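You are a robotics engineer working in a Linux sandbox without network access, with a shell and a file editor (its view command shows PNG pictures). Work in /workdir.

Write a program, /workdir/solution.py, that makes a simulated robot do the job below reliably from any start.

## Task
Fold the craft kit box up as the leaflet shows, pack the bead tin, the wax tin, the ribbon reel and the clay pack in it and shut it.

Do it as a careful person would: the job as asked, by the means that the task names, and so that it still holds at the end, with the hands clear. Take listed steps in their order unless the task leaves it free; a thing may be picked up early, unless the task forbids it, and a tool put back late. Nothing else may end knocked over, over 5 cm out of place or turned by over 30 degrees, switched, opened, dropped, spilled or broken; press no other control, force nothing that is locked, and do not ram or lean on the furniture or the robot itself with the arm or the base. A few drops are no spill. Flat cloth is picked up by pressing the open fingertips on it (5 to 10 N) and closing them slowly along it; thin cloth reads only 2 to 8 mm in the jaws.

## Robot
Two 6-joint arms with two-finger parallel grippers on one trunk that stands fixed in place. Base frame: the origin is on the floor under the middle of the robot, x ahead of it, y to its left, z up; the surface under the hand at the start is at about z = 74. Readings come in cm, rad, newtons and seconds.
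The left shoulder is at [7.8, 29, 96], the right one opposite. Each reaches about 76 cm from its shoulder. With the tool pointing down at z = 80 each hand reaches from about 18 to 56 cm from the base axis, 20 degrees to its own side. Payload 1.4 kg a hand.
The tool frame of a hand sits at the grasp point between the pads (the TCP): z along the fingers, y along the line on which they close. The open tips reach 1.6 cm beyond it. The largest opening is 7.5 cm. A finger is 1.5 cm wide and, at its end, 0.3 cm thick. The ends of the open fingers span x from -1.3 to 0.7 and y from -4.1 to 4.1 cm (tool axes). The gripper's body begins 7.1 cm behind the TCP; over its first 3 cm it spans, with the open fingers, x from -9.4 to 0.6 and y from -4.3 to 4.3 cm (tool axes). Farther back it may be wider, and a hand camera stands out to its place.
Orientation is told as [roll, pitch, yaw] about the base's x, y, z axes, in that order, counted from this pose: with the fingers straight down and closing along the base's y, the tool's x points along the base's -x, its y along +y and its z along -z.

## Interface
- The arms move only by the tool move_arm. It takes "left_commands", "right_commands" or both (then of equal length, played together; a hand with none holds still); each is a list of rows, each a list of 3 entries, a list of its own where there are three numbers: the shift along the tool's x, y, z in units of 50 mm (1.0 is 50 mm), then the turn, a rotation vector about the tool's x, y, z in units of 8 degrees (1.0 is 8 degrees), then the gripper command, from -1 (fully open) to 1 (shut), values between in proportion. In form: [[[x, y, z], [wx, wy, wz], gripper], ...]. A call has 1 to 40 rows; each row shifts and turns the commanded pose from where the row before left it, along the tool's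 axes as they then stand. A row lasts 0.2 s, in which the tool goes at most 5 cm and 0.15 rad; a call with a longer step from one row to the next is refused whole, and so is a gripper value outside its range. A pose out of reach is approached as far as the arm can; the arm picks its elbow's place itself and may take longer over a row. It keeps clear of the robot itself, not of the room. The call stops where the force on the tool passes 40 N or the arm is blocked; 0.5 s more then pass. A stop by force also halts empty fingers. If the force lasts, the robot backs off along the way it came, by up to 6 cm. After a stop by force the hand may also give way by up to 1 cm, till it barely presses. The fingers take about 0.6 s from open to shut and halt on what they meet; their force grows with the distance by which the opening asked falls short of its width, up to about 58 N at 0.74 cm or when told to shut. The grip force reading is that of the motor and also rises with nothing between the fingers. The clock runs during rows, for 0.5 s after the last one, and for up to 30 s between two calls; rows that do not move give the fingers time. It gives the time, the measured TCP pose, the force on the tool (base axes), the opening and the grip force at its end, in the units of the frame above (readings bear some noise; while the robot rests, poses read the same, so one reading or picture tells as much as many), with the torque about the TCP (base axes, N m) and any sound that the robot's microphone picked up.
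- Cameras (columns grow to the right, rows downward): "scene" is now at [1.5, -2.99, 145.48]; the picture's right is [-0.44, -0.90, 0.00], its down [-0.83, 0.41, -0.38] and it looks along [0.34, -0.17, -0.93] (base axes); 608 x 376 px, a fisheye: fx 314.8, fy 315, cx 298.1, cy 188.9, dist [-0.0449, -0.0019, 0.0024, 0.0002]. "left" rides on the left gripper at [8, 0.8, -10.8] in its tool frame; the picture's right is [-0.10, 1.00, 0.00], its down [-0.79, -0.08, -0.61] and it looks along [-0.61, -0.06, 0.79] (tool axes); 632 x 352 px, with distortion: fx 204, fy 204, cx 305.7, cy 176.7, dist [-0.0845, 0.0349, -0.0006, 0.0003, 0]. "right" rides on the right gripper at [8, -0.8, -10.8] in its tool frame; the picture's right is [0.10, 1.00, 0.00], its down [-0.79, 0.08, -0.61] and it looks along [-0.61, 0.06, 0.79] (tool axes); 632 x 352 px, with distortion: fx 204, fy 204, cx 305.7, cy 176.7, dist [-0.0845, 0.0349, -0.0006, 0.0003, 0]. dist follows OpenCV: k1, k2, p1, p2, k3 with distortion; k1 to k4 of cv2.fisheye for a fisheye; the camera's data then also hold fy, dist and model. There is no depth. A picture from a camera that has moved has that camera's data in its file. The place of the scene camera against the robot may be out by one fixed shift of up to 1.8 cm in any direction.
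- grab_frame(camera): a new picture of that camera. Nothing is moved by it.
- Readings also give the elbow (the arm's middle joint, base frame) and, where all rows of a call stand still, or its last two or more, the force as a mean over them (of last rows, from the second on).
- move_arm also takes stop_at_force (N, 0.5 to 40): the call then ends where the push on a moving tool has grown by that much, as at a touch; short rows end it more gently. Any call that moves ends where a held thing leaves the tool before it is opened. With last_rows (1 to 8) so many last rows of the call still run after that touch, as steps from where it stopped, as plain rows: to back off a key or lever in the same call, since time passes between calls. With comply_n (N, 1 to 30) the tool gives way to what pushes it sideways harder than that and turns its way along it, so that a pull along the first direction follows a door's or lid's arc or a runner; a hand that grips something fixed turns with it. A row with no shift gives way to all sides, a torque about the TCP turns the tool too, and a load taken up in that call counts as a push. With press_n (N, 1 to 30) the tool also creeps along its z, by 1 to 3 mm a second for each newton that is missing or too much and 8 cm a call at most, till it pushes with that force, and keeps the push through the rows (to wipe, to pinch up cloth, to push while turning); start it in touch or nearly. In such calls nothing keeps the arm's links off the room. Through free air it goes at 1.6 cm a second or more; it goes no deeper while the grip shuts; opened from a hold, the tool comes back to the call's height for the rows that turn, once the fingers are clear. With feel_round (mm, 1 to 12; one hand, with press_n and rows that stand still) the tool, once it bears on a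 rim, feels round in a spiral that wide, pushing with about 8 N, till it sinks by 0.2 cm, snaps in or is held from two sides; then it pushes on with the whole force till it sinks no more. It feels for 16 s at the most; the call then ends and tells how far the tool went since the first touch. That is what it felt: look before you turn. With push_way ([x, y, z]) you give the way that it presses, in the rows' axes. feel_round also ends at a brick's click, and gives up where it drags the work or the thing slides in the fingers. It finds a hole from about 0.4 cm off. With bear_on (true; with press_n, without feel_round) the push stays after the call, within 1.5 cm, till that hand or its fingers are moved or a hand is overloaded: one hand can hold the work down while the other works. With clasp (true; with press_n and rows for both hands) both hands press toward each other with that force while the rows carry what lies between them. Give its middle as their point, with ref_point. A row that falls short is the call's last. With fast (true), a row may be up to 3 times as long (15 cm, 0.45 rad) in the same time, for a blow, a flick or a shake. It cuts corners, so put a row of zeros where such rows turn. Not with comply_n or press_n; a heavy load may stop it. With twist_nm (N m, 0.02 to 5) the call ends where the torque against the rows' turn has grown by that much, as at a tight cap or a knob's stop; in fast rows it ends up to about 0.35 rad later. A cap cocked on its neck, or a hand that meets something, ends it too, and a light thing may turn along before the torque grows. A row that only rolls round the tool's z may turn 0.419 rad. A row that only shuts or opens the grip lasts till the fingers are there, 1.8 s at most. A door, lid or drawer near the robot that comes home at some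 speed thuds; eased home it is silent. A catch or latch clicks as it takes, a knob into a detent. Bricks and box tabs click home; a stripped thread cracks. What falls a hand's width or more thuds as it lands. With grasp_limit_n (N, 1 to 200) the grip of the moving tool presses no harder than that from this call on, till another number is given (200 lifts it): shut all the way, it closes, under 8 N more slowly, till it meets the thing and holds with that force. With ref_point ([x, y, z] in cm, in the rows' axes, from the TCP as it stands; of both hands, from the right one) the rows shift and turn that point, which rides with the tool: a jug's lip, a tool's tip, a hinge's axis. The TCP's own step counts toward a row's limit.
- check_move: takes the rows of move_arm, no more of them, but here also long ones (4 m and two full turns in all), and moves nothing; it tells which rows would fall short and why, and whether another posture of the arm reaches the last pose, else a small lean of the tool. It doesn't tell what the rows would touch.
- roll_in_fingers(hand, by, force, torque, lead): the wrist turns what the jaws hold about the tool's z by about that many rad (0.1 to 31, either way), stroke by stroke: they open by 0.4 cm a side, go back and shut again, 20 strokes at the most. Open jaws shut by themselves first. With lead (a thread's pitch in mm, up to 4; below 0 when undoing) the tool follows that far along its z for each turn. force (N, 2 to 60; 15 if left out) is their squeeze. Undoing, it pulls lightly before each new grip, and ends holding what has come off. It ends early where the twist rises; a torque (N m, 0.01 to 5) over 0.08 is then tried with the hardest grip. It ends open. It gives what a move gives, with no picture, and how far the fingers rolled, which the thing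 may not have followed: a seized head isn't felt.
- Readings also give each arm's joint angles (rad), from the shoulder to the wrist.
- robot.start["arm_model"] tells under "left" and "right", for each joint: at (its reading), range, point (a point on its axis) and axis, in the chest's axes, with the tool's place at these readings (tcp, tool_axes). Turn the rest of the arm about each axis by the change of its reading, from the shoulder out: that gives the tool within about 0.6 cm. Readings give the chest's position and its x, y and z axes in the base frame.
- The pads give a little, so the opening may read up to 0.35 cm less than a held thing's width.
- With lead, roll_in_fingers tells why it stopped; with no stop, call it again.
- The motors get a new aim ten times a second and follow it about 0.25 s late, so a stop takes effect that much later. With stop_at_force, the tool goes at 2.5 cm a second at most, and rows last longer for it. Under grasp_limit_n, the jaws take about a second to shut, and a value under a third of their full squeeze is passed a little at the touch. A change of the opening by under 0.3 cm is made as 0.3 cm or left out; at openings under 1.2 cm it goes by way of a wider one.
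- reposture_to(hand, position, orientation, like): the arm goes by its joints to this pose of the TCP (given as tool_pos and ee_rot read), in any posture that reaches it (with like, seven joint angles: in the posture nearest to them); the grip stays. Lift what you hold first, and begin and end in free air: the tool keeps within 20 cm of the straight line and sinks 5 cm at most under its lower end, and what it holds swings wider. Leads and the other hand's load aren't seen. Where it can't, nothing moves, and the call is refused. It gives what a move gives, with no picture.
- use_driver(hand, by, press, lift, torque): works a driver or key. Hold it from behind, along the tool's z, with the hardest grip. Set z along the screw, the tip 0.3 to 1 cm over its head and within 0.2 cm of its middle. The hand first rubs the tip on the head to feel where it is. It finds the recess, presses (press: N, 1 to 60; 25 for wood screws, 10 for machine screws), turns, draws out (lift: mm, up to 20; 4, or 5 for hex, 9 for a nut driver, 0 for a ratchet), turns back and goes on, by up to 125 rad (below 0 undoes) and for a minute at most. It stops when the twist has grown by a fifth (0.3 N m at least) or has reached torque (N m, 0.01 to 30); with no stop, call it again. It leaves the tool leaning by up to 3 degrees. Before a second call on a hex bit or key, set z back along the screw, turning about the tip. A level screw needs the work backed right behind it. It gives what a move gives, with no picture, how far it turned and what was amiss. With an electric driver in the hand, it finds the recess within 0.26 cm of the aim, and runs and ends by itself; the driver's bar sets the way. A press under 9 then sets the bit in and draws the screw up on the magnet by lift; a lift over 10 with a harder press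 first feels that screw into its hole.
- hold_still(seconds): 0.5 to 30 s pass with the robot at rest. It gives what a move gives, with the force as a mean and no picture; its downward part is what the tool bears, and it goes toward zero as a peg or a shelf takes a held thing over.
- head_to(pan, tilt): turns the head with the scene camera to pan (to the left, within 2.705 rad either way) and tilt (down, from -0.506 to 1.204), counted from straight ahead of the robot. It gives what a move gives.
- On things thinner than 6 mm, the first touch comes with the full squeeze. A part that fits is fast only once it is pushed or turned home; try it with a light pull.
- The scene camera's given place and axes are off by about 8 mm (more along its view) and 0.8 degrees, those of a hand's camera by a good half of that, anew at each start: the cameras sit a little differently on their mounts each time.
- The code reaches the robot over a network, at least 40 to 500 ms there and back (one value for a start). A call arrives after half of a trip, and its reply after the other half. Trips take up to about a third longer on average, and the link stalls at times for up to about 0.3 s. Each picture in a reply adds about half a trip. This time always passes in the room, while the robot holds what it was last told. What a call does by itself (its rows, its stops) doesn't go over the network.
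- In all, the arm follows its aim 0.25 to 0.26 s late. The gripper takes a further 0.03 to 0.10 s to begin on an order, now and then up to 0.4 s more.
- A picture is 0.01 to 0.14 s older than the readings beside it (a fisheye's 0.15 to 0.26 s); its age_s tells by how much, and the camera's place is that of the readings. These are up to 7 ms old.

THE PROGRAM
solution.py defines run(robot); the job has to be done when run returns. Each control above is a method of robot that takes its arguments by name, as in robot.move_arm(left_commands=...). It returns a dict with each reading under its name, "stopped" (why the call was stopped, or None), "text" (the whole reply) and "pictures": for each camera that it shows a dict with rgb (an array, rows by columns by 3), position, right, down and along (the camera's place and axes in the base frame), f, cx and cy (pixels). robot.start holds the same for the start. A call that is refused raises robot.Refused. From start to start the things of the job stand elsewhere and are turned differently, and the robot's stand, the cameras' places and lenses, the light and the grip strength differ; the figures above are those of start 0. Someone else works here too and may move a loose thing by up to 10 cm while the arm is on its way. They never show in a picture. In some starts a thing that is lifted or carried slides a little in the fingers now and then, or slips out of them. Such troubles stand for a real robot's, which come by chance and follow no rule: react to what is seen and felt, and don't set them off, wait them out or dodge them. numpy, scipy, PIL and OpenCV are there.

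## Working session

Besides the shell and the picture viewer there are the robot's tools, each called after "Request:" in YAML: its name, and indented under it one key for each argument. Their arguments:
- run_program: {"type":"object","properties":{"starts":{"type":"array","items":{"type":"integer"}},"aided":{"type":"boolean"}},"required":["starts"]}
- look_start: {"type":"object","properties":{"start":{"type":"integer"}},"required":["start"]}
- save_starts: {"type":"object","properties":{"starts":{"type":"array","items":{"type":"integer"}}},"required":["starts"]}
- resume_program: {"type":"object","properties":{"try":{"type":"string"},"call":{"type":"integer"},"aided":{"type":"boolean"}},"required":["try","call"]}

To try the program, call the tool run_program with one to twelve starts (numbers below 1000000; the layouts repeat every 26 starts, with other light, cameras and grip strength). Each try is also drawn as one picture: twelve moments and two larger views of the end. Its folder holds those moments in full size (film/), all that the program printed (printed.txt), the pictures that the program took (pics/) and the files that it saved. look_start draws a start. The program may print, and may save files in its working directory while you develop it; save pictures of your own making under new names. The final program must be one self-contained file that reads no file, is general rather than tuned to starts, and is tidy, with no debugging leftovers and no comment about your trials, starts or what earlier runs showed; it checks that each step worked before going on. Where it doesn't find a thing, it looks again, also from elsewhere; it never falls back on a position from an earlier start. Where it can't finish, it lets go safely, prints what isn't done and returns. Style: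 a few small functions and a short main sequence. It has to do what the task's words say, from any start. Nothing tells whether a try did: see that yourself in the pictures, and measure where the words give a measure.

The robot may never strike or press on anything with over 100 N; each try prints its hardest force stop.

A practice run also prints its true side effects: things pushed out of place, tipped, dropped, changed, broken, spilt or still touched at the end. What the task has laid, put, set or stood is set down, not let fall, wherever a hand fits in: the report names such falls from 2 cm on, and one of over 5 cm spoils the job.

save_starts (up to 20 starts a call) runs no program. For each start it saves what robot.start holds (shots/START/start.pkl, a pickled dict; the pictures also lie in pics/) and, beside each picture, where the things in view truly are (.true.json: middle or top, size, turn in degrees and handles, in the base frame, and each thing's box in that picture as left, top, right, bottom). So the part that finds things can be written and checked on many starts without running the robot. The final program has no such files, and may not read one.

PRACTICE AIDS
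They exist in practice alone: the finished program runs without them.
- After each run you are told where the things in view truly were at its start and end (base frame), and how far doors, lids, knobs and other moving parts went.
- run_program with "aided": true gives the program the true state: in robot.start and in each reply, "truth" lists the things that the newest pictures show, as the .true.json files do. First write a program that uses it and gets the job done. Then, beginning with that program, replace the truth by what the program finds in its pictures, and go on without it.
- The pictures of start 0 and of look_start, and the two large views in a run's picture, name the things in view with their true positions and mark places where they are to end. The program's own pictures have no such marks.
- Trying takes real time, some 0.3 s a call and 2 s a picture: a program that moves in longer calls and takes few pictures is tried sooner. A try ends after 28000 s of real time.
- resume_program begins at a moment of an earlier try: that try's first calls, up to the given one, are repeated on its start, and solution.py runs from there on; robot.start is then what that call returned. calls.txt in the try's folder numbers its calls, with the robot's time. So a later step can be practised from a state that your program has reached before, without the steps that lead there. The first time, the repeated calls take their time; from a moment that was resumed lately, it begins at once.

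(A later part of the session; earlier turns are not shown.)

```bash
cd /workdir; cat dev/p4_planning.py dev/p5_3front.py
```

```text
# ---------------------------------------------------------------- the room and the planner

# How far each point of the box's rim may lie beyond the table's edge.
OVERHANG = 2.5 + np.maximum(-7.65 - EDGES[0][::SPARSE, 0], 0)


def square(half, z):
    return np.array([(s * half, t * half, z) for s, t in ((1, 1), (1, -1), (-1, -1), (-1, 1))])


def put(place, points):
    return points @ turn(2, place[2]).T + vec(*place[:2], 0)


def within(place, points):
    return (points - vec(*place[:2], TABLE)) @ turn(2, place[2])


def find_tray(view, ranges=((25, 75), (-42, 20), (0, 89))):
    """The tray is a dark square with the bright table all round it."""
    ring = lambda half: np.array([a + (b - a) * t for a, b in zip(square(half, TABLE + 0.5), np.roll(square(half, TABLE + 0.5), 1, 0))
                                  for t in np.arange(0, 1, 0.2)])
    light = view.maps[..., 1]
    dark = np.clip(float(np.percentile(light, 70)) - 0.25 - light, -0.25, 0.25) * view.unhidden()
    place, contrast = locate([(view, dark)], ring(9.3), ring(11.7), ranges, (1.5, 1.5, 9))
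    return place if contrast > 0.22 else None


def find_leaflet(views, blank):
    """The leaflet leans back and bears rows of pink drawings."""
    face = lambda spots: np.array([(0.45 * up - 9.65, left, TABLE + 0.89 * up) for left, up in spots])
    drawings = [*product((-15.6, -5.2, 5.2, 15.6), (14.5, 23)), *product((-12, -9, 9, 12), (4, 7))]
    paper = [*product((-20.3, -10.4, 0, 10.4, 20.3), (14.5, 23)), *product((-19, -4, 0, 4, 19), (3, 8)), *product((-15.6, -5.2, 5.2, 15.6), (10.2, 19))]
    layers = [(view, np.maximum(view.pinkness(white=-1), -0.5) * view.unhidden(blank.rim())) for view in views]
    beside = lambda poses: (np.abs((blank.rim()[::2] - poses[:, None]) @ turn(2, poses[:, 2]))[..., :2] > (8, 19.5)).any(-1).all(-1)
    place, contrast = locate(layers, face(drawings), face(paper), [(5, 70), (40, 70), (-30, 70)], (2, 2, 5), beside)
    return place if contrast > 0.3 else None


def find_table(view, blank):
    """How far the bright table is seen to go from the blank towards the robot."""
    points = blank.origin + turn(2, np.arange(100, 281, 5))[:, None, :, 0] * np.arange(8, 40, 0.5)[:, None]
    light, seen = view.sample(points, view.maps[..., 1]), view.clear(points.reshape(-1, 3)).reshape(len(points), -1)
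    bright = (light > np.percentile(light[seen], 50) - 0.33) & seen
    return points[np.arange(len(points)), np.maximum(np.cumprod(bright, 1).sum(1) - 4, 0)]


class Room:
    """What the hands and the box have to keep clear of, and the part of the table that is sure to be there."""

    def __init__(self, tray, leaflet, table):
        self.tray, self.leaflet, self.heap = tray, leaflet, 2.2
        corners = put(tray, square(10.5, 0))
        known = np.vstack([corners, put(leaflet, square(1, 0) * (9.6, 21, 0)), table])
        hull = ConvexHull(np.vstack([known, known + turn(2, leaflet[2]) @ vec(20, 0, 0)])[:, :2])
        self.table, self.wall = hull.equations, min(corners[:, 1].min() - 3, -39)

    def clearance(self, points, tray=True):
        """How far points are from where they must not be."""
        x, y, z = np.moveaxis(points, -1, 0)
        mount = np.hypot(np.maximum(x - MOUNT[0], 0), np.maximum(np.abs(z - MOUNT[1] + 2) - 2, 0)) - 3
        a, b, c = np.moveaxis(within(self.leaflet, points), -1, 0)
        leaflet = np.max([0.89 * (-9.65 - a) + 0.45 * c, a - 11, np.abs(b) - 21, c - 26.5], 0) - 2.5
        a, b, c = np.moveaxis(np.abs(within(self.tray, points)), -1, 0)
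        supplies = np.max([a - 10.5, b - 10.5, c - self.heap], 0) - 1
        return np.min([mount, leaflet, y - self.wall] + [supplies] * tray, 0)

    def crowding(self, rim):
        return np.maximum(-self.clearance(rim).min(-1), 0)

    def strain(self, rim):
        """How badly a box with this rim is placed: too near to something, or far over the table's edge."""
        beyond = (rim[..., :2] @ self.table[:, :2].T + self.table[:, 2]).max(-1)
        return 1.5 * self.crowding(rim) + np.where(rim[..., 2] < TABLE + 1, beyond - OVERHANG, 0).max(-1, initial=0)


def carried(way, box, goal):
    return way._replace(at=goal.world(box.local(way.at)), R=goal.R @ box.R.T @ way.R, force=goal.R @ box.R.T @ way.force)


class Plan(namedtuple('Plan', 'cost arm ways notes balls')):
    """One hand's ways for a box at the origin."""

    def at(self, box):
        return [carried(way, Box(0, 0, 0), Box(box.x, box.y, box.yaw)) for way in self.ways]

    def crowded(self, balls=None):
        """The plan made dearer for coming near to the other arm, which has these balls or else is at home."""
        other = self.arm.rig.other(self.arm)
        balls = arm_balls(other.side, other.solve(other.home), OPEN) if balls is None else balls
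        return self._replace(cost=self.cost + 15 * max(2.5 - apart(self.balls, balls), 0))


def cheapest(plans):
    return min(plans, key=lambda plan: plan.cost)


class Moves:
    """The alternatives for one hand's part in a step: (cost, ways, notes) for a box at the origin.

    avoid tells how far points are from what the hand must not touch; abreast ways are played along with the other hand's."""

    def __init__(self, options, avoid=None, tray=True, sides=(1, -1), abreast=False):
        costs, self.ways, self.notes = zip(*options)
        self.at, self.R, self.off, self.width, self.force = (np.array([[way[i] for way in ways] for ways in self.ways]) for i in range(5))
        balls = hand_balls(self.at - apply(self.R, self.off), self.R, self.width)
        low = (balls[..., 2] - HAND[:, 3] - TABLE)[..., HAND[:, 3] > 0.9].min((1, 2))
        self.costs, self.tray, self.sides, self.abreast = costs + 15 * np.maximum(1.5 - low, 0), tray, sides, abreast
        if avoid:
            self.costs += 30 * np.maximum(0.5 - (avoid(balls) - HAND[:, 3]).min((1, 2)), 0)

    def shun(self, plan):
        """Makes the alternatives dearer that turn the hand much as this one does."""
        self.costs += 12 * (np.sum(self.R[:, 1] * plan.ways[1].R, (1, 2)) > 2.2)

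    def reach(self, arm, places, ways=slice(None)):
        """The joint angles and aims for each place of the box and each alternative, and the cost with the joints' ranges."""
        R, shift = turn(2, places[:, 2])[:, None, None], places[:, None, None] * (1, 1, 0)
        at, R, off, force = apply(R, self.at[:, ways]) + shift, R @ self.R[:, ways], self.off[:, ways], apply(R, self.force[:, ways])
        q, aim = loaded(arm.side, at, R, off, force) if self.force.any() else [inverse(arm.side, at - apply(R, off), R)] * 2
        spare, stretched = np.minimum(slack(q), slack(aim)).min(2), np.maximum(0.85 - q[..., 2].min(2), 0)
        return q, aim, self.costs + 200 * np.maximum(0.2 - spare, 0) + 50 * stretched + 1000 * ((spare < 0.02) | (arm.side not in self.sides))

    def estimate(self, arm, places):
        """Roughly the least cost at each of many places, going only by how the shoulder sees the box."""
        x, y = (places[:, :2] - (6, 30 * arm.side)).T
        seen, index = np.unique(np.round([np.hypot(x, y) / 3, (places[:, 2] - np.degrees(np.arctan2(y, x))) / 15]), axis=1, return_inverse=True)
        ahead = np.stack([6 + 3 * seen[0], np.full_like(seen[0], 30 * arm.side), 15 * seen[1]], -1)
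        return np.concatenate([self.reach(arm, part, slice(1, None, 2))[2].min(1) for part in np.array_split(ahead, 8) if len(part)])[index.ravel()]

    def plans(self, arm, boxes, room, count=6):
        """The best few for an arm in this room, if the box is at any of these places."""
        q, aim, costs = self.reach(arm, np.array([(box.x, box.y, box.yaw) for box in boxes]))
        likely = np.argsort(costs.max(0))[:10 * count]
        balls = arm_balls(arm.side, np.concatenate([aim, q])[:, likely], self.width[likely])
        lead = np.linalg.norm(balls[:len(boxes), ..., FINGER_BALL, :] - balls[len(boxes):, ..., FINGER_BALL, :], axis=-1).max((0, 2))
        costs = costs.max(0)[likely] + 20 * np.maximum((RADII - room.clearance(balls, self.tray)).max((0, 2, 3)), 0) + 10 * np.maximum(lead - LEAD, 0)
        return [Plan(costs[i], arm, self.ways[likely[i]], self.notes[likely[i]], balls[:, i]) for i in np.argsort(costs)[:count]]

    def best(self, arms, boxes, room):
        return cheapest(plan.crowded() for arm in arms for plan in self.plans(arm, boxes, room))


def share_out(rig, room, box, parts, helper=None):
    """The cheapest plans for one hand's parts of a step, after that for the other hand's help if any, and their cost."""
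    options = []
    for arm in rig.arms:
        ranked = [part.plans(arm, [box], room) for part in parts]
        for aid in helper.plans(rig.other(arm), [box], room) if helper else [None]:
            beside = aid and (aid.balls if helper.abreast else aid.balls[:, -1:])
            plans = [aid] * bool(aid) + [cheapest(plan.crowded(beside) for plan in choice) for choice in ranked]
            options.append((sum(plan.cost for plan in plans), plans))
    return min(options, key=lambda option: option[0])


def blend(a, b, t):
    return a.moved(a.x + (b.x - a.x) * t, a.y + (b.y - a.y) * t, a.yaw + (b.yaw - a.yaw) * t)


def upright(box):
    return [s for s, side in SIDES.items() if box.angles[side] > 60]


def places(room, box, shapes=()):
    """Places to which the box could be slid, and what that costs; shapes are what it is to be folded into there."""
    turns = np.arange(-180, 181, 10) if upright(box) else np.zeros(1)
    grid = np.array(list(product(np.arange(19, 59, 3.0), np.arange(-9, 34, 3.0), box.yaw + turns)))
    now = vec(box.x, box.y, box.yaw)
    costs = np.linalg.norm((grid - now) * (0.25, 0.25, 0.08), axis=1)
    costs += 6 + 99 * (costs < 0.6) + np.maximum(np.abs(grid[:, 2] - box.yaw) - 100, 0) / 8
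    for t, shape in [(1, shape) for shape in (box, *shapes)] + [(t, box) for t in np.arange(0.1, 0.9, 0.11)]:
        there = now + (grid - now) * t
        rims = shape.moved().rim() @ turn(2, -there[:, 2]) + there[:, None] * (1, 1, 0)
        costs += 20 * (room.strain(rims) if t == 1 else np.maximum(room.crowding(rims) - room.crowding(box.rim()), 0))
        grid, costs = grid[costs < 60], costs[costs < 60]
    return grid, costs


def pose(pitch=0, roll=0, yaw=0, heading=0):
    """The turn of a tool that points down, is spun by yaw, then rolled and pitched forward along a heading."""
    return turn(2, heading) @ turn(1, -pitch) @ turn(0, roll) @ turn(2, yaw)


def lifted(way, z):
    return way._replace(at=vec(*way.at[:2], max(way.at[2], TABLE + z)), force=np.zeros(3))


def wall_grip(box, s, u, pitch, flip, roll, push, tilts):
    """Ways from above a side wall to a pinch on it, on through the tilts that the box may then be given, and to pushing it down."""
    R, leaning = turn(0, -s * roll) @ pose(pitch, yaw=flip), box.folded(**{SIDES[s]: 90 - roll})
    top, at = box.on(SIDES[s], u, s * 13.45), leaning.on(SIDES[s], u, s * 10.95)
    return [box.way(top + 3.5 * R[:, 2], R, 4), box.way(top - R[:, 2], R, 4), box.way(at, R, 3),
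            *(box.folded(tilt).way(at, R, 0) for tilt in (box.tilt, *tilts)), box.way(at, R, 0, (0, 0, -push))]


def wall_grips(box, sides, spots=(-2, 2), rolls=(5,), push=0, courses=((0, ()),), shapes=()):
    """courses are (cost, tilts); the hand keeps clear of the rest of the box, also of these shapes that it is folded into meanwhile."""
    options = [(cost + abs(pitch) / 10 + abs(roll - 5) / 5, wall_grip(box, s, u, pitch, flip, roll, push, tilts), (s, 87 - roll, tilts))
               for s, u, flip, pitch, roll, (cost, tilts) in product(sides, spots, (0, 180), range(-45, 46, 15), rolls, courses)]
    panels = [panel for panel in PANELS if 'side' not in panel and ('ear' not in panel or box.angles[panel] > 30)]
    return Moves(options, lambda balls: np.hstack([box.distance(balls[:, :4], panels)] + [shape.distance(balls[:, -1:], panels) - 0.8 for shape in shapes]))


def handles(box):
    """Ways to get hold of the box in order to slide it: pinching a side that stands, or else pressing on the flat blank."""
    if upright(box):
        return wall_grips(box, upright(box))
    return Moves([(pitch / 10, [box.way(vec(u, 0, z), pose(pitch, heading=heading), 6, (0, 0, -push)) for z, push in ((8, 0), (1.2, 0), (0.3, 9))], None)
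                  for u, heading, pitch in product((-2.5, 2.5, 18), range(-180, 180, 20), (0, 15, 30))])


class Job:
    """The robot with what it knows of the box and the room."""

    def __init__(self, robot):
        self.rig = Rig(robot)
        self.sight, self.room, self.overfolds = Sight(self.rig), None, Counter()

    @property
    def box(self):
        return self.sight.box

    def survey(self):
        """Finds the blank, the tray and the leaflet."""
        self.rig.call('head_to', pan=0.8, tilt=1.0)
        views = [self.sight.view('left'), self.sight.view('scene')]
        for pan, out in ((0.15, 28), (0.3, 22), (0.0, 31)):
            for arm in self.rig.arms:
                arm.anchor()
                arm.go(lifted(arm.way, 20), arm.home._replace(at=vec(29, out * arm.side, TABLE + 24)), step=3)
            self.rig.call('head_to', pan=pan, tilt=1.1)
            scene = self.sight.view('scene')
            views.append(self.sight.view('left'))
            if self.sight.search(scene, views[-1]) and (tray := find_tray(scene)) is not None:
                views = [view.correct(self.sight.errors[CAMERAS[view.camera]]) for view in views + [scene]]
                if (leaflet := find_leaflet(views, self.box)) is not None:
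                    self.room = Room(tray, leaflet, find_table(scene, self.box))
                    return
        raise Failed('the blank, the tray or the leaflet was not found')

    def look(self, *arms, scene=True):
        """Brings the belief up to date; where no camera finds the box as expected, looks for it all over the table."""
        hands = [self.sight.view(arm.name) for arm in arms or self.busy()]
        whole = [self.sight.view('scene')] if scene else []
        if not self.sight.update(hands + whole) and not self.sight.search(*whole or [self.sight.view('scene')], *hands):
            raise Halted('the box is not seen')

    def busy(self):
        return [arm for arm in self.rig.arms if np.linalg.norm(arm.way.at - arm.home.at) > 2]

    def withdraw(self):
        """Lets go and takes the hands up and away; if they are in each other's way, to the side first."""
        for aside in (0, 3, 5, 8):
            for arm in self.busy():
                arm.anchor()
            for arm in self.busy():
                with suppress(Halted):
                    arm.grip(np.clip(arm.width() + 2, 4, OPEN))
                    arm.go(lifted(arm.way._replace(at=arm.way.at + vec(0, aside * arm.side, 0)), 12), step=2)
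            for arm in self.busy():
                with suppress(Halted):
                    self.park(arm)

    def complete(self, what, done, work, tries):
        """Works and looks till the box is as it should be."""
        for _ in range(tries):
            try:
                if self.sight.guesses != ({},):
                    self.look()
                if done():
                    return
                work()
                self.look()
            except Halted:
                self.withdraw()
                self.sight.expect(guesses=(*self.sight.guesses, {}), place=1.5)
        if not done():
            raise Failed(what)

    def travel(self, arm, goal, step=4.5, berth=1.2):
        """Takes a hand to a way by its joints, as low over the box and the room as is safe."""
        other = self.rig.other(arm)
        fixed = other.balls()[:, None]

        def route(z, back):
            stops = [arm.here(goal), lifted(arm.here(goal), z), lifted(goal, z), goal]
            if back:
                stops.insert(2, goal._replace(at=vec(30, 20 * arm.side, TABLE + z), R=pose(10, heading=-20 * arm.side) @ DOWN))
            q = np.clip([arm.solve(way) for way in stops], LOW + 0.02, HIGH - 0.02)
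            return np.vstack([np.linspace(a, b, int(np.abs(b - a).max() / 0.1) + 2)[1:] for a, b in zip(q, q[1:])])

        def risk(q):
            balls = arm_balls(arm.side, q, max(goal.width, arm.way.width)) + arm.shift
            near = np.maximum(RADII - np.minimum(self.room.clearance(balls), self.box.distance(balls) - berth), 0).max(1)
            return near.sum() + max(2.5 - apart(balls, fixed), 0) * 10 + 0.03 * len(q)

        q = min((route(z, back) for z in (0, 9, 13, 18, 24) for back in (False, True)[:1 + (z > 9)]), key=risk)
        p, R = forward(arm.side, q)[:2]
        arm.go(*(goal._replace(at=p[i] + arm.shift + R[i] @ goal.off, R=R[i]) for i in range(len(q))), step=step)

    def park(self, arm):
        if arm in self.busy():
            self.travel(arm, arm.home._replace(width=arm.way.width))

    def approach(self, plan, alone=True, berth=1.2):
        """Brings a hand to its plan's first way and looks at the box from there; gives the ways for where the box is."""
        if alone:
            self.park(self.rig.other(plan.arm))
        for _ in range(3):
            before = self.box
            self.travel(plan.arm, plan.at(before)[0], berth=berth)
            self.sight.expect(place=0.15)
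            self.look(plan.arm, scene=False)
            if np.abs(self.box.rim() - before.rim()).max() < 2.5:
                break
        return plan.at(self.box)

    def take(self, plan):
        """Gets hold of the box; a side that is pinched comes to stand as the jaws do."""
        *ways, last = self.approach(plan)
        plan.arm.go(*ways[:4], step=1.5, still=2 * (last.width == 0), grasp_limit_n=200)
        if last.width == 0:
            s, angle, _ = plan.notes
            if self.box.angles['front'] < 80:
                self.sight.expect(self.box.folded(**{SIDES[s]: angle}), **{SIDES[s]: 5})
            if plan.arm.width() > 1.5:
                raise Halted('the pinch has missed')
        if last.force.any():
            plan.arm.go(last)

    def let_go(self, arm):
        free = arm.way._replace(force=np.zeros(3))
        opened = free._replace(width=np.clip(arm.width() + 2, 3, OPEN))
        arm.go(free, opened, opened, opened, opened._replace(at=free.at - 6 * free.R[:, 2]), step=1.5)

    def slide(self, plan, goal):
        self.take(plan)
        start, held = self.box, plan.arm.way
        drag = 0.5 * np.linalg.norm(held.force) * unit(goal.origin - start.origin)
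        self.sight.expect(goal, place=1.5)
        plan.arm.go(*(carried(held, start, blend(start, goal, t))._replace(force=held.force + drag) for t in np.linspace(0, 1, 9)), step=1.3)
        self.let_go(plan.arm)
        self.look()

    def first_slide(self, grips, goal):
        """What it costs to take the box to a place with one grip or else two, and the first grip with the place that it leads to."""
        stops = [blend(self.box, goal, t) for t in (0, 0.25, 0.5, 0.75, 1)]
        grip = grips.best(self.rig.arms, stops[::2], self.room)
        if grip.cost < 60:
            return grip.cost / 2, grip, goal
        first, second = (grips.best(self.rig.arms, part, self.room) for part in (stops[:3], stops[2:]))
        return min((grip.cost / 2, grip, goal), (20 + (first.cost + second.cost) / 2, first, stops[2]), key=lambda option: option[0])

    def better_place(self, least, parts, helper, shapes):
        """A grip and a place to slide the box to, such that the slide and the step together cost less than this."""
        box, grips, move = self.box, handles(self.box.moved()), None
        grid, costs = places(self.room, box, shapes)
        hopes = costs + np.min([sum(part.estimate(arm, grid) for part in parts) + (helper.estimate(self.rig.other(arm), grid) if helper else 0)
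                                for arm in self.rig.arms], 0) if len(grid) else costs
        for _ in range(50):
            if not len(grid) or hopes.min() > least - 2:
                break
            i = hopes.argmin()
            goal = box.moved(*grid[i])
            cost = costs[i] + share_out(self.rig, self.room, goal, parts, helper)[0]
            if cost < least:
                effort, *first = self.first_slide(grips, goal)
                cost += effort
                if cost < least:
                    least, move = cost, first
            hopes += 0.5 * np.clip(cost - hopes[i], 0, 40) * np.exp(-np.sum(((grid - grid[i]) / (5, 5, 15)) ** 2, 1))
            hopes[i] = np.inf
        return move

    def arrange(self, *parts, helper=None, shapes=(), content=8):
        """Slides the box to where these parts of a step are done best, if that is worth while; gives their plans."""
        floor = sum(part.costs.min() for part in parts + (helper,) * bool(helper))
        for attempt in range(4):
            box = self.box
            cost, plans = share_out(self.rig, self.room, box, parts, helper)
            cost += 20 * max([self.room.strain(shape.moved(box.x, box.y, box.yaw).rim()) for shape in shapes], default=0)
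            if attempt == 3 or cost < floor + content + 8 * attempt or not (move := self.better_place(cost - 8 * attempt, parts, helper, shapes)):
                break
            self.slide(*move)
        if cost > 120:
            raise Failed('no place was found where the hands can reach the box')
        return plans


# ---------------------------------------------------------------- the front: wall, top and inner wall

TILT = 18
CHAIN = 'front', 'top', 'inner'
# The box's tilt, the three creases, where the finger bears on the inner wall, the share of the hand's lean, its opening, its push and lift.
RAISE = [(18, -3, 5, 4, 17.7, 1, 0, 1.5, 1), (18, 12, 5, 4, 17.7, 1, 0, 1.5, 1.2), (18, 28, 5, 4, 17.7, 1, 0, 1.5, 1),
         (14, 44, 5, 4, 17.7, 1, 0, 1.5, 0.5), (9, 58, 5, 4, 17.7, 1, 0, 1.5, 0), (0, 75, 8, 5, 16.2, 1, 0, 2, 0)]
ROLL = [(0, 91, 10, 8, 16.4, 1, 0, 3, 0), (0, 91, 30, 8, 16.4, 1, 3, 4, 0), (0, 91, 50, 8, 16.4, 1, 6, 4, 0), (0, 91, 70, 8, 16.4, 1, 6.5, 4, 0),
        (0, 91, 88, 8, 16.4, 0.8, 6, 4, 0), (0, 91, 92, 28, 16.4, 0.5, 4.4, 5, 0), (0, 91, 92, 50, 16.3, 0.3, 3.4, 5, 0)]
# The creases as they may come to rest.
SPRUNG = [dict(zip(CHAIN, angles)) for angles in ((0, 0, 0), (25, 5, 5), (50, 10, 3), (52, 45, 2), (52, 57, 36), (90, 80, 100))]


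class Roller:
    """Jaws across the front: one finger lifts the three panels by their edge and rolls them over the ears.

    If they are curled from an earlier try, the other finger lifts the front wall."""

    def __init__(self, box, flip, v, slant, lean):
        self.box, self.flip, self.v, self.slant, self.lean = box, flip, v, slant, lean
        self.now = np.array([box.angles[panel] for panel in CHAIN])
        self.curled = self.now[1:].sum() > 68

    def hand(self, lean):
        return turn(1, -lean) @ turn(0, self.slant) @ turn(2, 90 * self.flip)

    def bearing(self, tilt, front, top, inner, r, share, width, push, lift):
        angles = np.maximum((front, top, inner), self.now - 4)
        shape = self.box.folded(tilt, **dict(zip(CHAIN, angles)))
        off = vec(-0.6, -0.8 * self.flip, -0.5) if r > 17 else finger(width, -self.flip)
        return shape.way(shape.on('inner', -r, self.v, -CARD / 2), self.hand(share * self.lean + tilt), width,
                         shape.frame('inner')[0] @ vec(lift, 0, push), off)

    def propping(self, front, r, lean, width, push):
        shape = self.box.folded(front=front)
        return shape.way(shape.on('front', -r, self.v, -CARD / 2), self.hand(lean), width, (push, 0, 0), finger(width, self.flip))

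    def raising(self):
        """The box's tilts and the hand's ways while the front comes up."""
        front = self.now[0]
        if self.curled:
            ways = [self.propping(front + (91 - front) * t, 11.3, 48, OPEN, push) for t, push in ((-0.3, 0), (0.3, 2), (0.7, 3), (1, 4))]
            return [0] * 3, [lifted(ways[0], 9)] + ways
        rows = RAISE if front < 25 else [(0, a, 0, 0, *RAISE[4][4:]) for a in np.linspace(front, max(front, 62), 3)] + RAISE[5:]
        ways = [self.bearing(*row) for row in rows]
        start = ways[0]._replace(at=ways[0].at + self.box.R @ vec(-2.8, 0, -0.3), force=np.zeros(3))
        return [row[0] for row in rows], [start._replace(at=start.at + 6 * Z), start] + ways

    def rolling(self):
        ways = [self.bearing(*row) for row in ROLL]
        return [self.propping(91, 11.3, 45, 5.2, 4), self.propping(91, 10.2, 26, 4.7, 4)] + ways[-2:] if self.curled else ways

    def astride(self, lean, width, z=1.8, push=0):
        return self.box.way(vec(-7.8 + width / 2, self.v, z), self.hand(lean), width, (0, 0, -push))


def rollers(box):
    options = []
    for flip, v, slant, lean in product((1, -1), (0, -3, 3), range(-30, 41, 10), (30, 20)):
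        roller = Roller(box, flip, v, slant, lean)
        ways = roller.raising()[1] + roller.rolling() + [roller.astride(-4, 1)]
        options.append((abs(v) + (30 - lean) / 2 + abs(slant - 15 * flip) / 5, ways, (flip, v, slant, lean)))
    return Moves(options)


def raise_front(job, holder, worker, roller):
    """One hand tips the box's front up, so that the other gets under the edge, and then holds the box down."""
    grip, (tilts, ways) = holder.way._replace(force=np.zeros(3)), roller.raising()
    held = [carried(grip, roller.box, roller.box.folded(tilt)) for tilt in tilts]
    holder.go(grip, held[0])
    worker.go(*ways[:2])
    job.rig.play({holder: held, worker: ways[2:]}, step=0.7)
    holder.go(grip._replace(force=-18 * Z))
    job.sight.expect(job.box.folded(front=88 if roller.curled else 74, top=roller.now[1] + 6), place=0.7, front=8, top=5, inner=5)
    job.look(worker, holder)
    roller.box = roller.box.moved(job.box.x, job.box.y, job.box.yaw)


def roll_over(arm, roller):
    extra = np.zeros(3)
    for way in roller.rolling():
        arm.go(way._replace(force=way.force + 0.7 * extra), grasp_limit_n=20)
        arm.insist()
        extra = arm.way.force - way.force


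def lock(arm, roller):
    """Squeezes the double wall and rocks it, till the tabs ride over the floor into their slots."""
    arm.go(roller.astride(6, 3.4, 1.2), roller.astride(6, 2.2, 1.2), still=2)
    if arm.width() > 3:
        raise Halted('the inner wall has not come down')
    for lean in (12, 15, 18):
        arm.go(roller.astride(6, 1.8)._replace(width=0), still=2, grasp_limit_n=200)
        arm.go(roller.astride(lean, 1.5)._replace(width=0), step=0.5)
        arm.go(roller.astride(-4, 1.1, push=4)._replace(width=0), step=0.5)
        if arm.width() < 1.05:
            break


def right_side_wall(job, s, arm):
    """Pinches a side upright, where the crease's friction then keeps it, so that its ears stand level."""
    plan = wall_grips(job.box.moved(), [s], (-3, 0, 3), (-4,)).best([arm], [job.box], job.room)
    if plan.cost < 100:
        job.take(plan)
        job.let_go(arm)


def roll_front(job):
    if job.box.angles['front'] < 25:
        fold_ears(job)
    shape = job.box.moved()
    passed = [shape.folded(front=91, top=top, inner=8) for top in (10, 30, 50, 70)]
    hold, roll = job.arrange(rollers(shape), helper=wall_grips(shape, SIDES, (2, 3.5, 5), (0,), 18, [(0, [TILT])], passed))
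    right_side_wall(job, -hold.notes[0], roll.arm)
    job.take(hold)
    job.approach(roll, alone=False)
    roller = Roller(job.box, *roll.notes)
    try:
        raise_front(job, hold.arm, roll.arm, roller)
        roll_over(roll.arm, roller)
        lock(roll.arm, roller)
    finally:
        job.sight.expect(guesses=SPRUNG, place=1, front=8, top=10, inner=10)
    job.let_go(roll.arm)
    job.let_go(hold.arm)


def seat_tabs(job):
    """Presses on the top of the double wall, so that the tabs click home."""
    plan, = job.arrange(Moves([(abs(v) / 2 + abs(pitch) / 4 + abs(askew) / 8,
                                [Box(0, 0, 0).way(vec(-7.1, v, z), pose(pitch, yaw=flip, heading=askew), 0, (0, 0, -push))
                                 for z, push in ((10, 0), (6, 0), (5.1, 18), (6, 0), (10, 0))], None)
                               for v, pitch, flip, askew in product((0, -4, 4), (-15, 0, 15), (0, 180), range(-45, 46, 15))]))
    ways = job.approach(plan)
    job.sight.expect(guesses=SPRUNG[-2:], place=0.4, front=3, top=5, inner=5)
    job.overfolds['top'] += 1
    plan.arm.go(*ways[:3], still=3)
    plan.arm.go(*ways[3:], step=2)


def fold_front(job):
    up = lambda: job.box.angles['front'] > 80
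    job.complete('the front wall is not locked', lambda: up() and (job.rig.clicks > 1 or job.overfolds['top'] > 2),
                 lambda: seat_tabs(job) if up() else roll_front(job), 8)
```

```bash
cd /workdir; cat dev/devlib.py dev/x3.py dev/mk.sh; cat dev/p6_main.py
```

```text
import pickle, time, functools
LOG = open('log.txt', 'w'); CALLS = open('moves.txt', 'w'); T = {}; SHOTS = []; G = type('G', (), dict(n=0, moved=0, job=None, old={}, old2={}, pics=[], t0=time.time()))
def say(*a): print(*[round(float(x), 1) if isinstance(x, (float, np.floating)) else x for x in a], file=LOG, flush=True)
def note_truth(r):
    for t in r.get('truth', []): T[t['name']] = dict(t, when=G.n)
_call = Rig.call
def dev_call(s, control, **a):
    r = _call(s, control, **a); note_truth(r); G.n += 1; G.moved = G.n
    for arm in getattr(s, 'arms', ()):
        if arm.name + '_commands' in a:
            (p, R), (p0, R0) = arm.reading(), arm.aim
            print(G.n, arm.name[0], 'rows', len(a[arm.name + '_commands']), 't%.1f' % r['time_s'], 'at', fmt(arm.point(arm.way.off)), 'miss', fmt(arm.point(arm.way.off) - arm.way.at), 'lead', fmt(p0 - p), '%.0f deg' % np.degrees(Rotation.from_matrix(R.T @ R0).magnitude()),
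                  'want', fmt(arm.way.force, 0), 'F', fmt(arm.read('ft_force'), 0), 'w%.1f/%.1f' % (arm.width(), arm.way.width), 'g%.0f' % arm.read('grip_force'), state(G.old2), file=CALLS, flush=True)
    if hasattr(s, 'arms') and G.job and G.job.room and control == 'move_arm':
        d = apart(*[x.balls()[0] for x in s.arms])
        if d < 0.5: say('   APART', G.n, d)
    if r['stopped']: say('   STOP', G.n, r['stopped'][:120])
    for l in r['text'].lower().split('\n'):
        if any(x in l for x in ('sound', 'heard', 'click', 'thud', 'micro', 'short', 'reach', 'body')) and l[:40] != (r['stopped'] or '').lower()[:40]: say('   TEXT', G.n, l[:170])
    return r
Rig.call = dev_call
def dev_picture(s, camera):
    x = s.robot.grab_frame(camera=camera); note_truth(x); G.n = getattr(G, 'n', 0) + 1; return x['pictures'][camera]
Rig.picture = dev_picture
def fmt(v, p=1): return ','.join('%.*f' % (p, x) for x in v)
def state(old=G.old):
    if 'craft kit box' not in T: return ''
    b = true_box(T); new = {k: round(v) for k, v in b.angles.items() if abs(v - old.get(k, 0)) >= 1.5}; old.update(new)
    return '[%.1f %.1f y%d%s] ' % (b.x, b.y, b.yaw, ' t%d' % b.tilt if b.tilt else '') + ' '.join('%s%d' % (SHORT[k], v) for k, v in new.items())
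def log(arm, tag=''):
    b, w = G.job.box.folded(tilt=0), arm.way
    say('  %s %s at %s err %s F %s w%.1f |' % (tag, arm.name[0], fmt(b.local(arm.point(w.off))), fmt((arm.point(w.off) - w.at) @ b.R), fmt(arm.read('ft_force') @ b.R, 0), arm.width()), state())
def raw(b): return (b.x, b.y, b.yaw, b.angles, b.tilt)
_update = Sight.update
def dev_update(s, views):
    pre = (raw(s.box), s.errors.copy(), s.doubt.copy()); guesses = s.guesses; ok = _update(s, views); n = len(SHOTS)
    SHOTS.append(dict(views=[(v.camera, v.picture, v.pivots, v.turns, v.balls) for v in views], pre=pre, guesses=guesses, T=dict(T), ok=ok, box=raw(s.box), errors=s.errors, cp=snapshot(G.job)))
    for v in views: cv2.imwrite('look%03d%s.jpg' % (n, v.camera[0]), draw(s.box, v, 1))
    if 'craft kit box' in T:
        b = true_box(T); bad = {SHORT[k]: '%d/%d' % (s.box.angles[k], v) for k, v in b.angles.items() if abs(s.box.angles[k] - v) > (6 if 'ear' not in k or v > 0 else 15) and any(NAMES.get(m[14:], m[14:]) == k and t['when'] >= G.moved for m, t in T.items())}
        off = vec(s.box.x - b.x, s.box.y - b.y, (s.box.yaw - b.yaw + 180) % 360 - 180, s.box.tilt - b.tilt)
        if not ok or bad or abs(off[2:]).max() > 4 or abs(off[:2]).max() > 2.2: say('   look', n, ''.join(v.camera[0] for v in views), ok, fmt(off), bad)
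    elif not ok: say('   look', n, ''.join(v.camera[0] for v in views), ok)
    return ok
Sight.update = dev_update
_arrange = Job.arrange
def dev_arrange(s, *a, **k):
    t = time.time(); plans = _arrange(s, *a, **k); t = time.time() - t
    if max(p.cost for p in plans) > 15 or len(plans) > 1: say('   plans', *['%s%.0f:%s' % (p.arm.name[0], p.cost, str(p.notes).replace(' ', '')[:34]) for p in plans])
    return plans
Job.arrange = dev_arrange
_slide = Job.slide
def dev_slide(s, plan, goal):
    b = s.box; _slide(s, plan, goal); say('   slide %s%.0f' % (plan.arm.name[0], plan.cost), *[fmt((x.x, x.y, x.yaw), 0) for x in (b, goal, s.box)])
Job.slide = dev_slide
_look = Job.look
def dev_look(s, *a, **k):
    _look(s, *a, **k)
    if getattr(G, 'tag', None): say(G.tag, 'c%d t%d' % (G.n, s.rig.reply['time_s']), '#%d' % (len(SHOTS) - 1), state() or ' '.join('%s%d' % (SHORT[n], x) for n, x in s.box.angles.items() if abs(x) > 2)); G.tag = None
Job.look = dev_look
def traced(name):
    f = globals()[name]
    def g(*a, **k):
        r = f(*a, **k); G.tag = (getattr(G, 'tag', None) or '') + ' ' + name; return r
    globals()[name] = g
_withdraw = Job.withdraw
def dev_withdraw(s):
    import sys; say('   HALTED c%d' % G.n, str(sys.exc_info()[1])[:20]); _withdraw(s)
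Job.withdraw = dev_withdraw
def dump(): pickle.dump(SHOTS, open('shots.pkl', 'wb'))
def snapshot(job):
    s = job.sight
    return dict(n=G.n, box=raw(job.box), errors=s.errors, doubt=s.doubt, fingers={k: list(v) for k, v in s.fingers.items()}, room=job.room and job.room.__dict__, T=dict(T))
def checkpoint(job, name):
    pickle.dump(dict(snapshot(job), stage=name), open('cp_%s.pkl' % name, 'wb'))
    say('== %s c%d t%d real %d' % (name, G.n, job.rig.reply['time_s'], time.time() - G.t0))
def begin(robot, cp=None):
    job = G.job = Job(robot); note_truth(robot.start)
    if cp is None:
        job.survey(); say('room', job.room.tray, job.room.leaflet, state())
    else:
        import base64; c = pickle.loads(base64.b64decode(cp[min(cp, key=lambda t: abs(t - robot.start['time_s']))])); s = job.sight; s.box, s.errors, s.doubt, s.fingers = Box(*c['box']), c['errors'], c['doubt'], c['fingers']
        job.room = Room.__new__(Room); job.room.__dict__ = c['room']; T.update({k: v for k, v in c['T'].items() if k not in T}); G.n = c['n']; G.stage = c.get('stage')
        for arm in job.rig.arms:
            e = s.errors[CAMERAS[arm.name]]; arm.offsets, arm.shift = np.radians(e[:6]), e[6:]; arm.anchor()
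    return job
def guarded(f):
    def run(robot):
        try: f(robot)
        except (Failed, Halted) as e: say('FAILED', e)
        finally:
            if G.job and getattr(G, 'quiet', True): G.job.rig.picture('scene'); say('last', state())
            dump(); say('end real %d' % (time.time() - G.t0))
    return run
for n in ('catch', 'overfold', 'lock', 'tip', 'seat_tabs'): traced(n)
_rf, _ti = raise_front, tuck_in
def raise_front(job, *a): _rf(job, *a); say(' raised c%d' % G.n, '#%d' % (len(SHOTS) - 1), fmt((job.box.x, job.box.y, job.box.yaw)), fmt([job.box.angles[k] for k in CHAIN], 0), state())
def tuck_in(job, *a): say(' swung c%d' % G.n, state()); _ti(job, *a); say(' tucked c%d' % G.n, '#%d' % (len(SHOTS) - 1), fmt((job.box.x, job.box.y, job.box.yaw)), state())
_pe = push_ear
def push_ear(job, ear, plan, guesses):
    t = ' %s %s' % (SHORT[ear], 'press' if plan.ways[0].width else 'sweep'); G.tag = None
    ap = job.approach
    def approach(*a, **k):
        w = ap(*a, **k); G.tag = t; return w
    job.approach = approach
    try: _pe(job, ear, plan, guesses)
    finally: del job.approach
def item(name):
    t = T.get(name)
    return '' if not t else 'true %s y%d' % (fmt(t['centre']), t.get('yaw', 0) % 180)
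_sg = Packer.sighted
def sg(s, view, supply, span):
    ok = _sg(s, view, supply, span); b = s.spots[supply]; t = T.get(supply.name)
    if view not in G.pics: G.pics.append(view); cv2.imwrite('seek%03d%s.jpg' % (G.n, view.camera[0]), view.picture['rgb'][..., ::-1]); SHOTS.append(dict(seek=G.n, view=(view.camera, view.picture, view.pivots, view.turns, view.balls), errors=s.job.sight.errors, T=dict(T), tray=s.job.room.tray, box=raw(s.job.box)))
    if not ok or span < 5 or t and np.hypot(b.x - t['centre'][0], b.y - t['centre'][1]) > 2: say('   sighted', G.n, view.camera, supply.name, span, ok, fmt((b.x, b.y, b.yaw)), item(supply.name))
    return ok
Packer.sighted = sg
_pu, _ld, _dt = Packer.pick_up, Packer.lay_down, Packer.draw_tray
def pu(s, supply, plan):
    r = _pu(s, supply, plan); say(' pick c%d' % G.n, supply.name, '%s%.0f' % (plan.arm.name[0], plan.cost), plan.notes, bool(r), 'w%.1f' % plan.arm.width()); return r
def ld(s, supply, plan, *a):
    r = _ld(s, supply, plan, *a); say(' lay c%d' % G.n, supply.name, plan.notes, r); return r
def dt(s, spot): _dt(s, spot); say(' draw c%d' % G.n, s.job.room.tray)
Packer.pick_up, Packer.lay_down, Packer.draw_tray = pu, ld, dt
def pack_all(job):
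    pack_supplies(job)
    if 'craft kit box' in T:
        for arm in job.rig.arms: job.park(arm)
        job.rig.picture('scene'); b = true_box(T); say('   items', *[fmt(b.local(vec(*T[x.name]['centre']))) for x in SUPPLIES if x.name in T])
def shut(job):
    cp = job.complete
    def complete(what, done, work, tries):
        def w(): work(); G.tag = ' shut'
        cp(what, done, w, tries)
    job.complete = complete; shut_lid(job)
STEPS = dict(sides=lambda job: raise_flaps(job, SIDES.values(), 86), ears=fold_ears, front=fold_front, back=crease_back,
             wings=lambda job: raise_flaps(job, ('left wing', 'right wing'), 90), tuck=lambda job: raise_flap(job, 'tuck', 38), down=set_down, pack=pack_all, shut=shut)
@guarded
def run(robot):
    job = begin(robot, CP); names = list(STEPS)
    for n in names[names.index(G.stage) + 1 if CP else 0:]: STEPS[n](job); checkpoint(job, n)
#!/bin/bash
# mk.sh exp.py [checkpoint.pkl ...]
cd /workdir/dev; cat p[0-5]_*.py truth.py devlib.py > ../solution.py; x=$1; shift; cd /workdir
python3 - "$@" >> solution.py <<'PY'
import sys, base64, pickle, os
cps = {}
for f in sys.argv[1:]:
    d = open(f, 'rb').read(); n = pickle.loads(d)['n']; run = os.path.dirname(f)
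    t = [float(l.split()[1]) for l in open(run + '/calls.txt') if l.split()[0] == str(n)][0]
    cps[t] = base64.b64encode(d).decode(); print('resume', os.path.basename(run), n, t, file=sys.stderr)
print('CP=%r' % (cps or None))
PY
cat dev/$x >> solution.py; python3 -m py_compile solution.py


def run(robot):
    job = Job(robot)
    try:
        job.survey()
        raise_flaps(job, SIDES.values(), 86)
        fold_ears(job)
        fold_front(job)
        crease_back(job)
        raise_flaps(job, ('left wing', 'right wing'), 90)
        raise_flap(job, 'tuck', 38)
        set_down(job)
        pack_supplies(job)
        shut_lid(job)
    except (Failed, Halted) as trouble:
        print(f'The job is not done: {trouble}; the steps after that were left out.')
        if job.room:
            job.withdraw()
```

```bash
cd /workdir; for s in 7 9 11; do echo "=== $s"; grep -v "   look" runs/059_start$s/log.txt | sed -n '/== ears/,/== front/p' | cut -c1-220 | head -14; n=$(grep -m1 "STOP.*left the tool\|STOP.*held" runs/059_start$s/log.txt | awk '{print $2}'); done; grep -h "STOP" runs/059_start7/log.txt | head
```

```text
=== 7
== ears c273 t688 real 754
   slide l0 34,7,29 46,6,39 46,6,38
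   plans l1:(1,87,[18]) r4:(1,-3,20,30)
 raised c300 #68 46.1,7.4,40.0 86,3,-2 [46.7 6.5 y43] F67 T7 I6 LS89 lfe88 lw2 RS83
   STOP 317 stopped in row 5 (right hand): the held thing left the tool; the commanded pose is now the measured one
   HALTED c317 stopped in row 5 (ri
   slide l0 48,7,41 40,6,41 40,6,41
   plans l1:(1,87,[18]) r4:(1,-3,20,30)
 raised c352 #75 40.2,7.1,43.1 80,54,37 [39.7 6.9 y43] F82 T56 I35 LS92 rfe88
 lock c374 t902 #76 [40.1 6.7 y44] F90 T80 I100 lfe90 RS89 rfe90
   TEXT 378 heard: click, click
 seat_tabs c381 t925 #78 [40.1 6.8 y44] T90 I89 LS90
== front c381 t925 real 1015
=== 9
== ears c232 t495 real 579
   slide l2 52,15,-20 49,12,10 49,12,10
   plans l2:(1,87,[18]) r6:(1,-3,30,30)
 raised c259 #60 48.9,12.7,9.9 86,6,-1 [48.1 13.9 y11] LS91 RS82
 lock c290 t590 #61 [48.3 13.0 y11] LS80
   plans l2:(1,87,[18]) r4:(1,-3,20,30)
 raised c309 #65 48.6,12.3,9.1 81,3,3 [47.7 13.7 y11] LS91
 lock c340 t668 #66 [47.9 12.7 y11] LS80
   plans l2:(1,87,[18]) r4:(1,-3,20,30)
 raised c359 #70 47.8,12.0,7.9 84,5,1 [47.2 13.2 y9] LS91
 lock c390 t743 #71 [47.4 12.2 y10] LS80
   plans l2:(1,87,[18]) r9:(1,-3,20,20)
 raised c409 #75 48.7,11.3,9.4 71,7,5 [48.2 12.6 y11] F70 T7 I6 LS90 lfe89
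   STOP 424 stopped in row 5 (right hand): the held thing left the tool; the commanded pose is now the measured one
=== 11
== ears c224 t480 real 570
   slide l0 49,18,10 49,18,0 49,18,0
   plans l8:(1,87,[18]) r9:(1,-3,30,30)
 raised c251 #58 50.3,17.9,2.8 70,4,-0 [50.3 18.2 y3] F69 T7 I6 LS88 lfe88 RS80 rfe85
   STOP 266 stopped in row 5 (right hand): the held thing left the tool; the commanded pose is now the measured one
   HALTED c266 stopped in row 5 (ri
   slide l0 51,18,2 46,12,22 46,12,23
   plans l2:(1,87,[18]) r4:(1,-3,20,30)
 raised c301 #66 49.0,13.8,28.3 90,56,50 [49.1 14.2 y28] F25 T75 I28 LS90 lfe84 rfe82
   HALTED c302 a hand has strayed
   slide l0 49,14,28 46,12,18 47,12,19
   plans l2:(1,87,[18]) r4:(1,-3,20,30)
 raised c337 #73 48.8,12.0,22.8 88,51,51 [50.1 12.7 y23] F44 T71 I36 LS88
   HALTED c338 a hand has strayed
   STOP 15 stopped in row 22 (left hand): the held thing left the tool; the commanded pose is now the measured one
   STOP 16 stopped (left hand): the held thing left the tool; the commanded pose is now the measured one
   STOP 317 stopped in row 5 (right hand): the held thing left the tool; the commanded pose is now the measured one
   STOP 446 stopped in row 5 (left hand): the held thing left the tool; the commanded pose is now the measured one
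   STOP 457 stopped in row 5 (left hand): the held thing left the tool; the commanded pose is now the measured one
   STOP 491 stopped in row 4 (left hand): the held thing left the tool; the commanded pose is now the measured one
```

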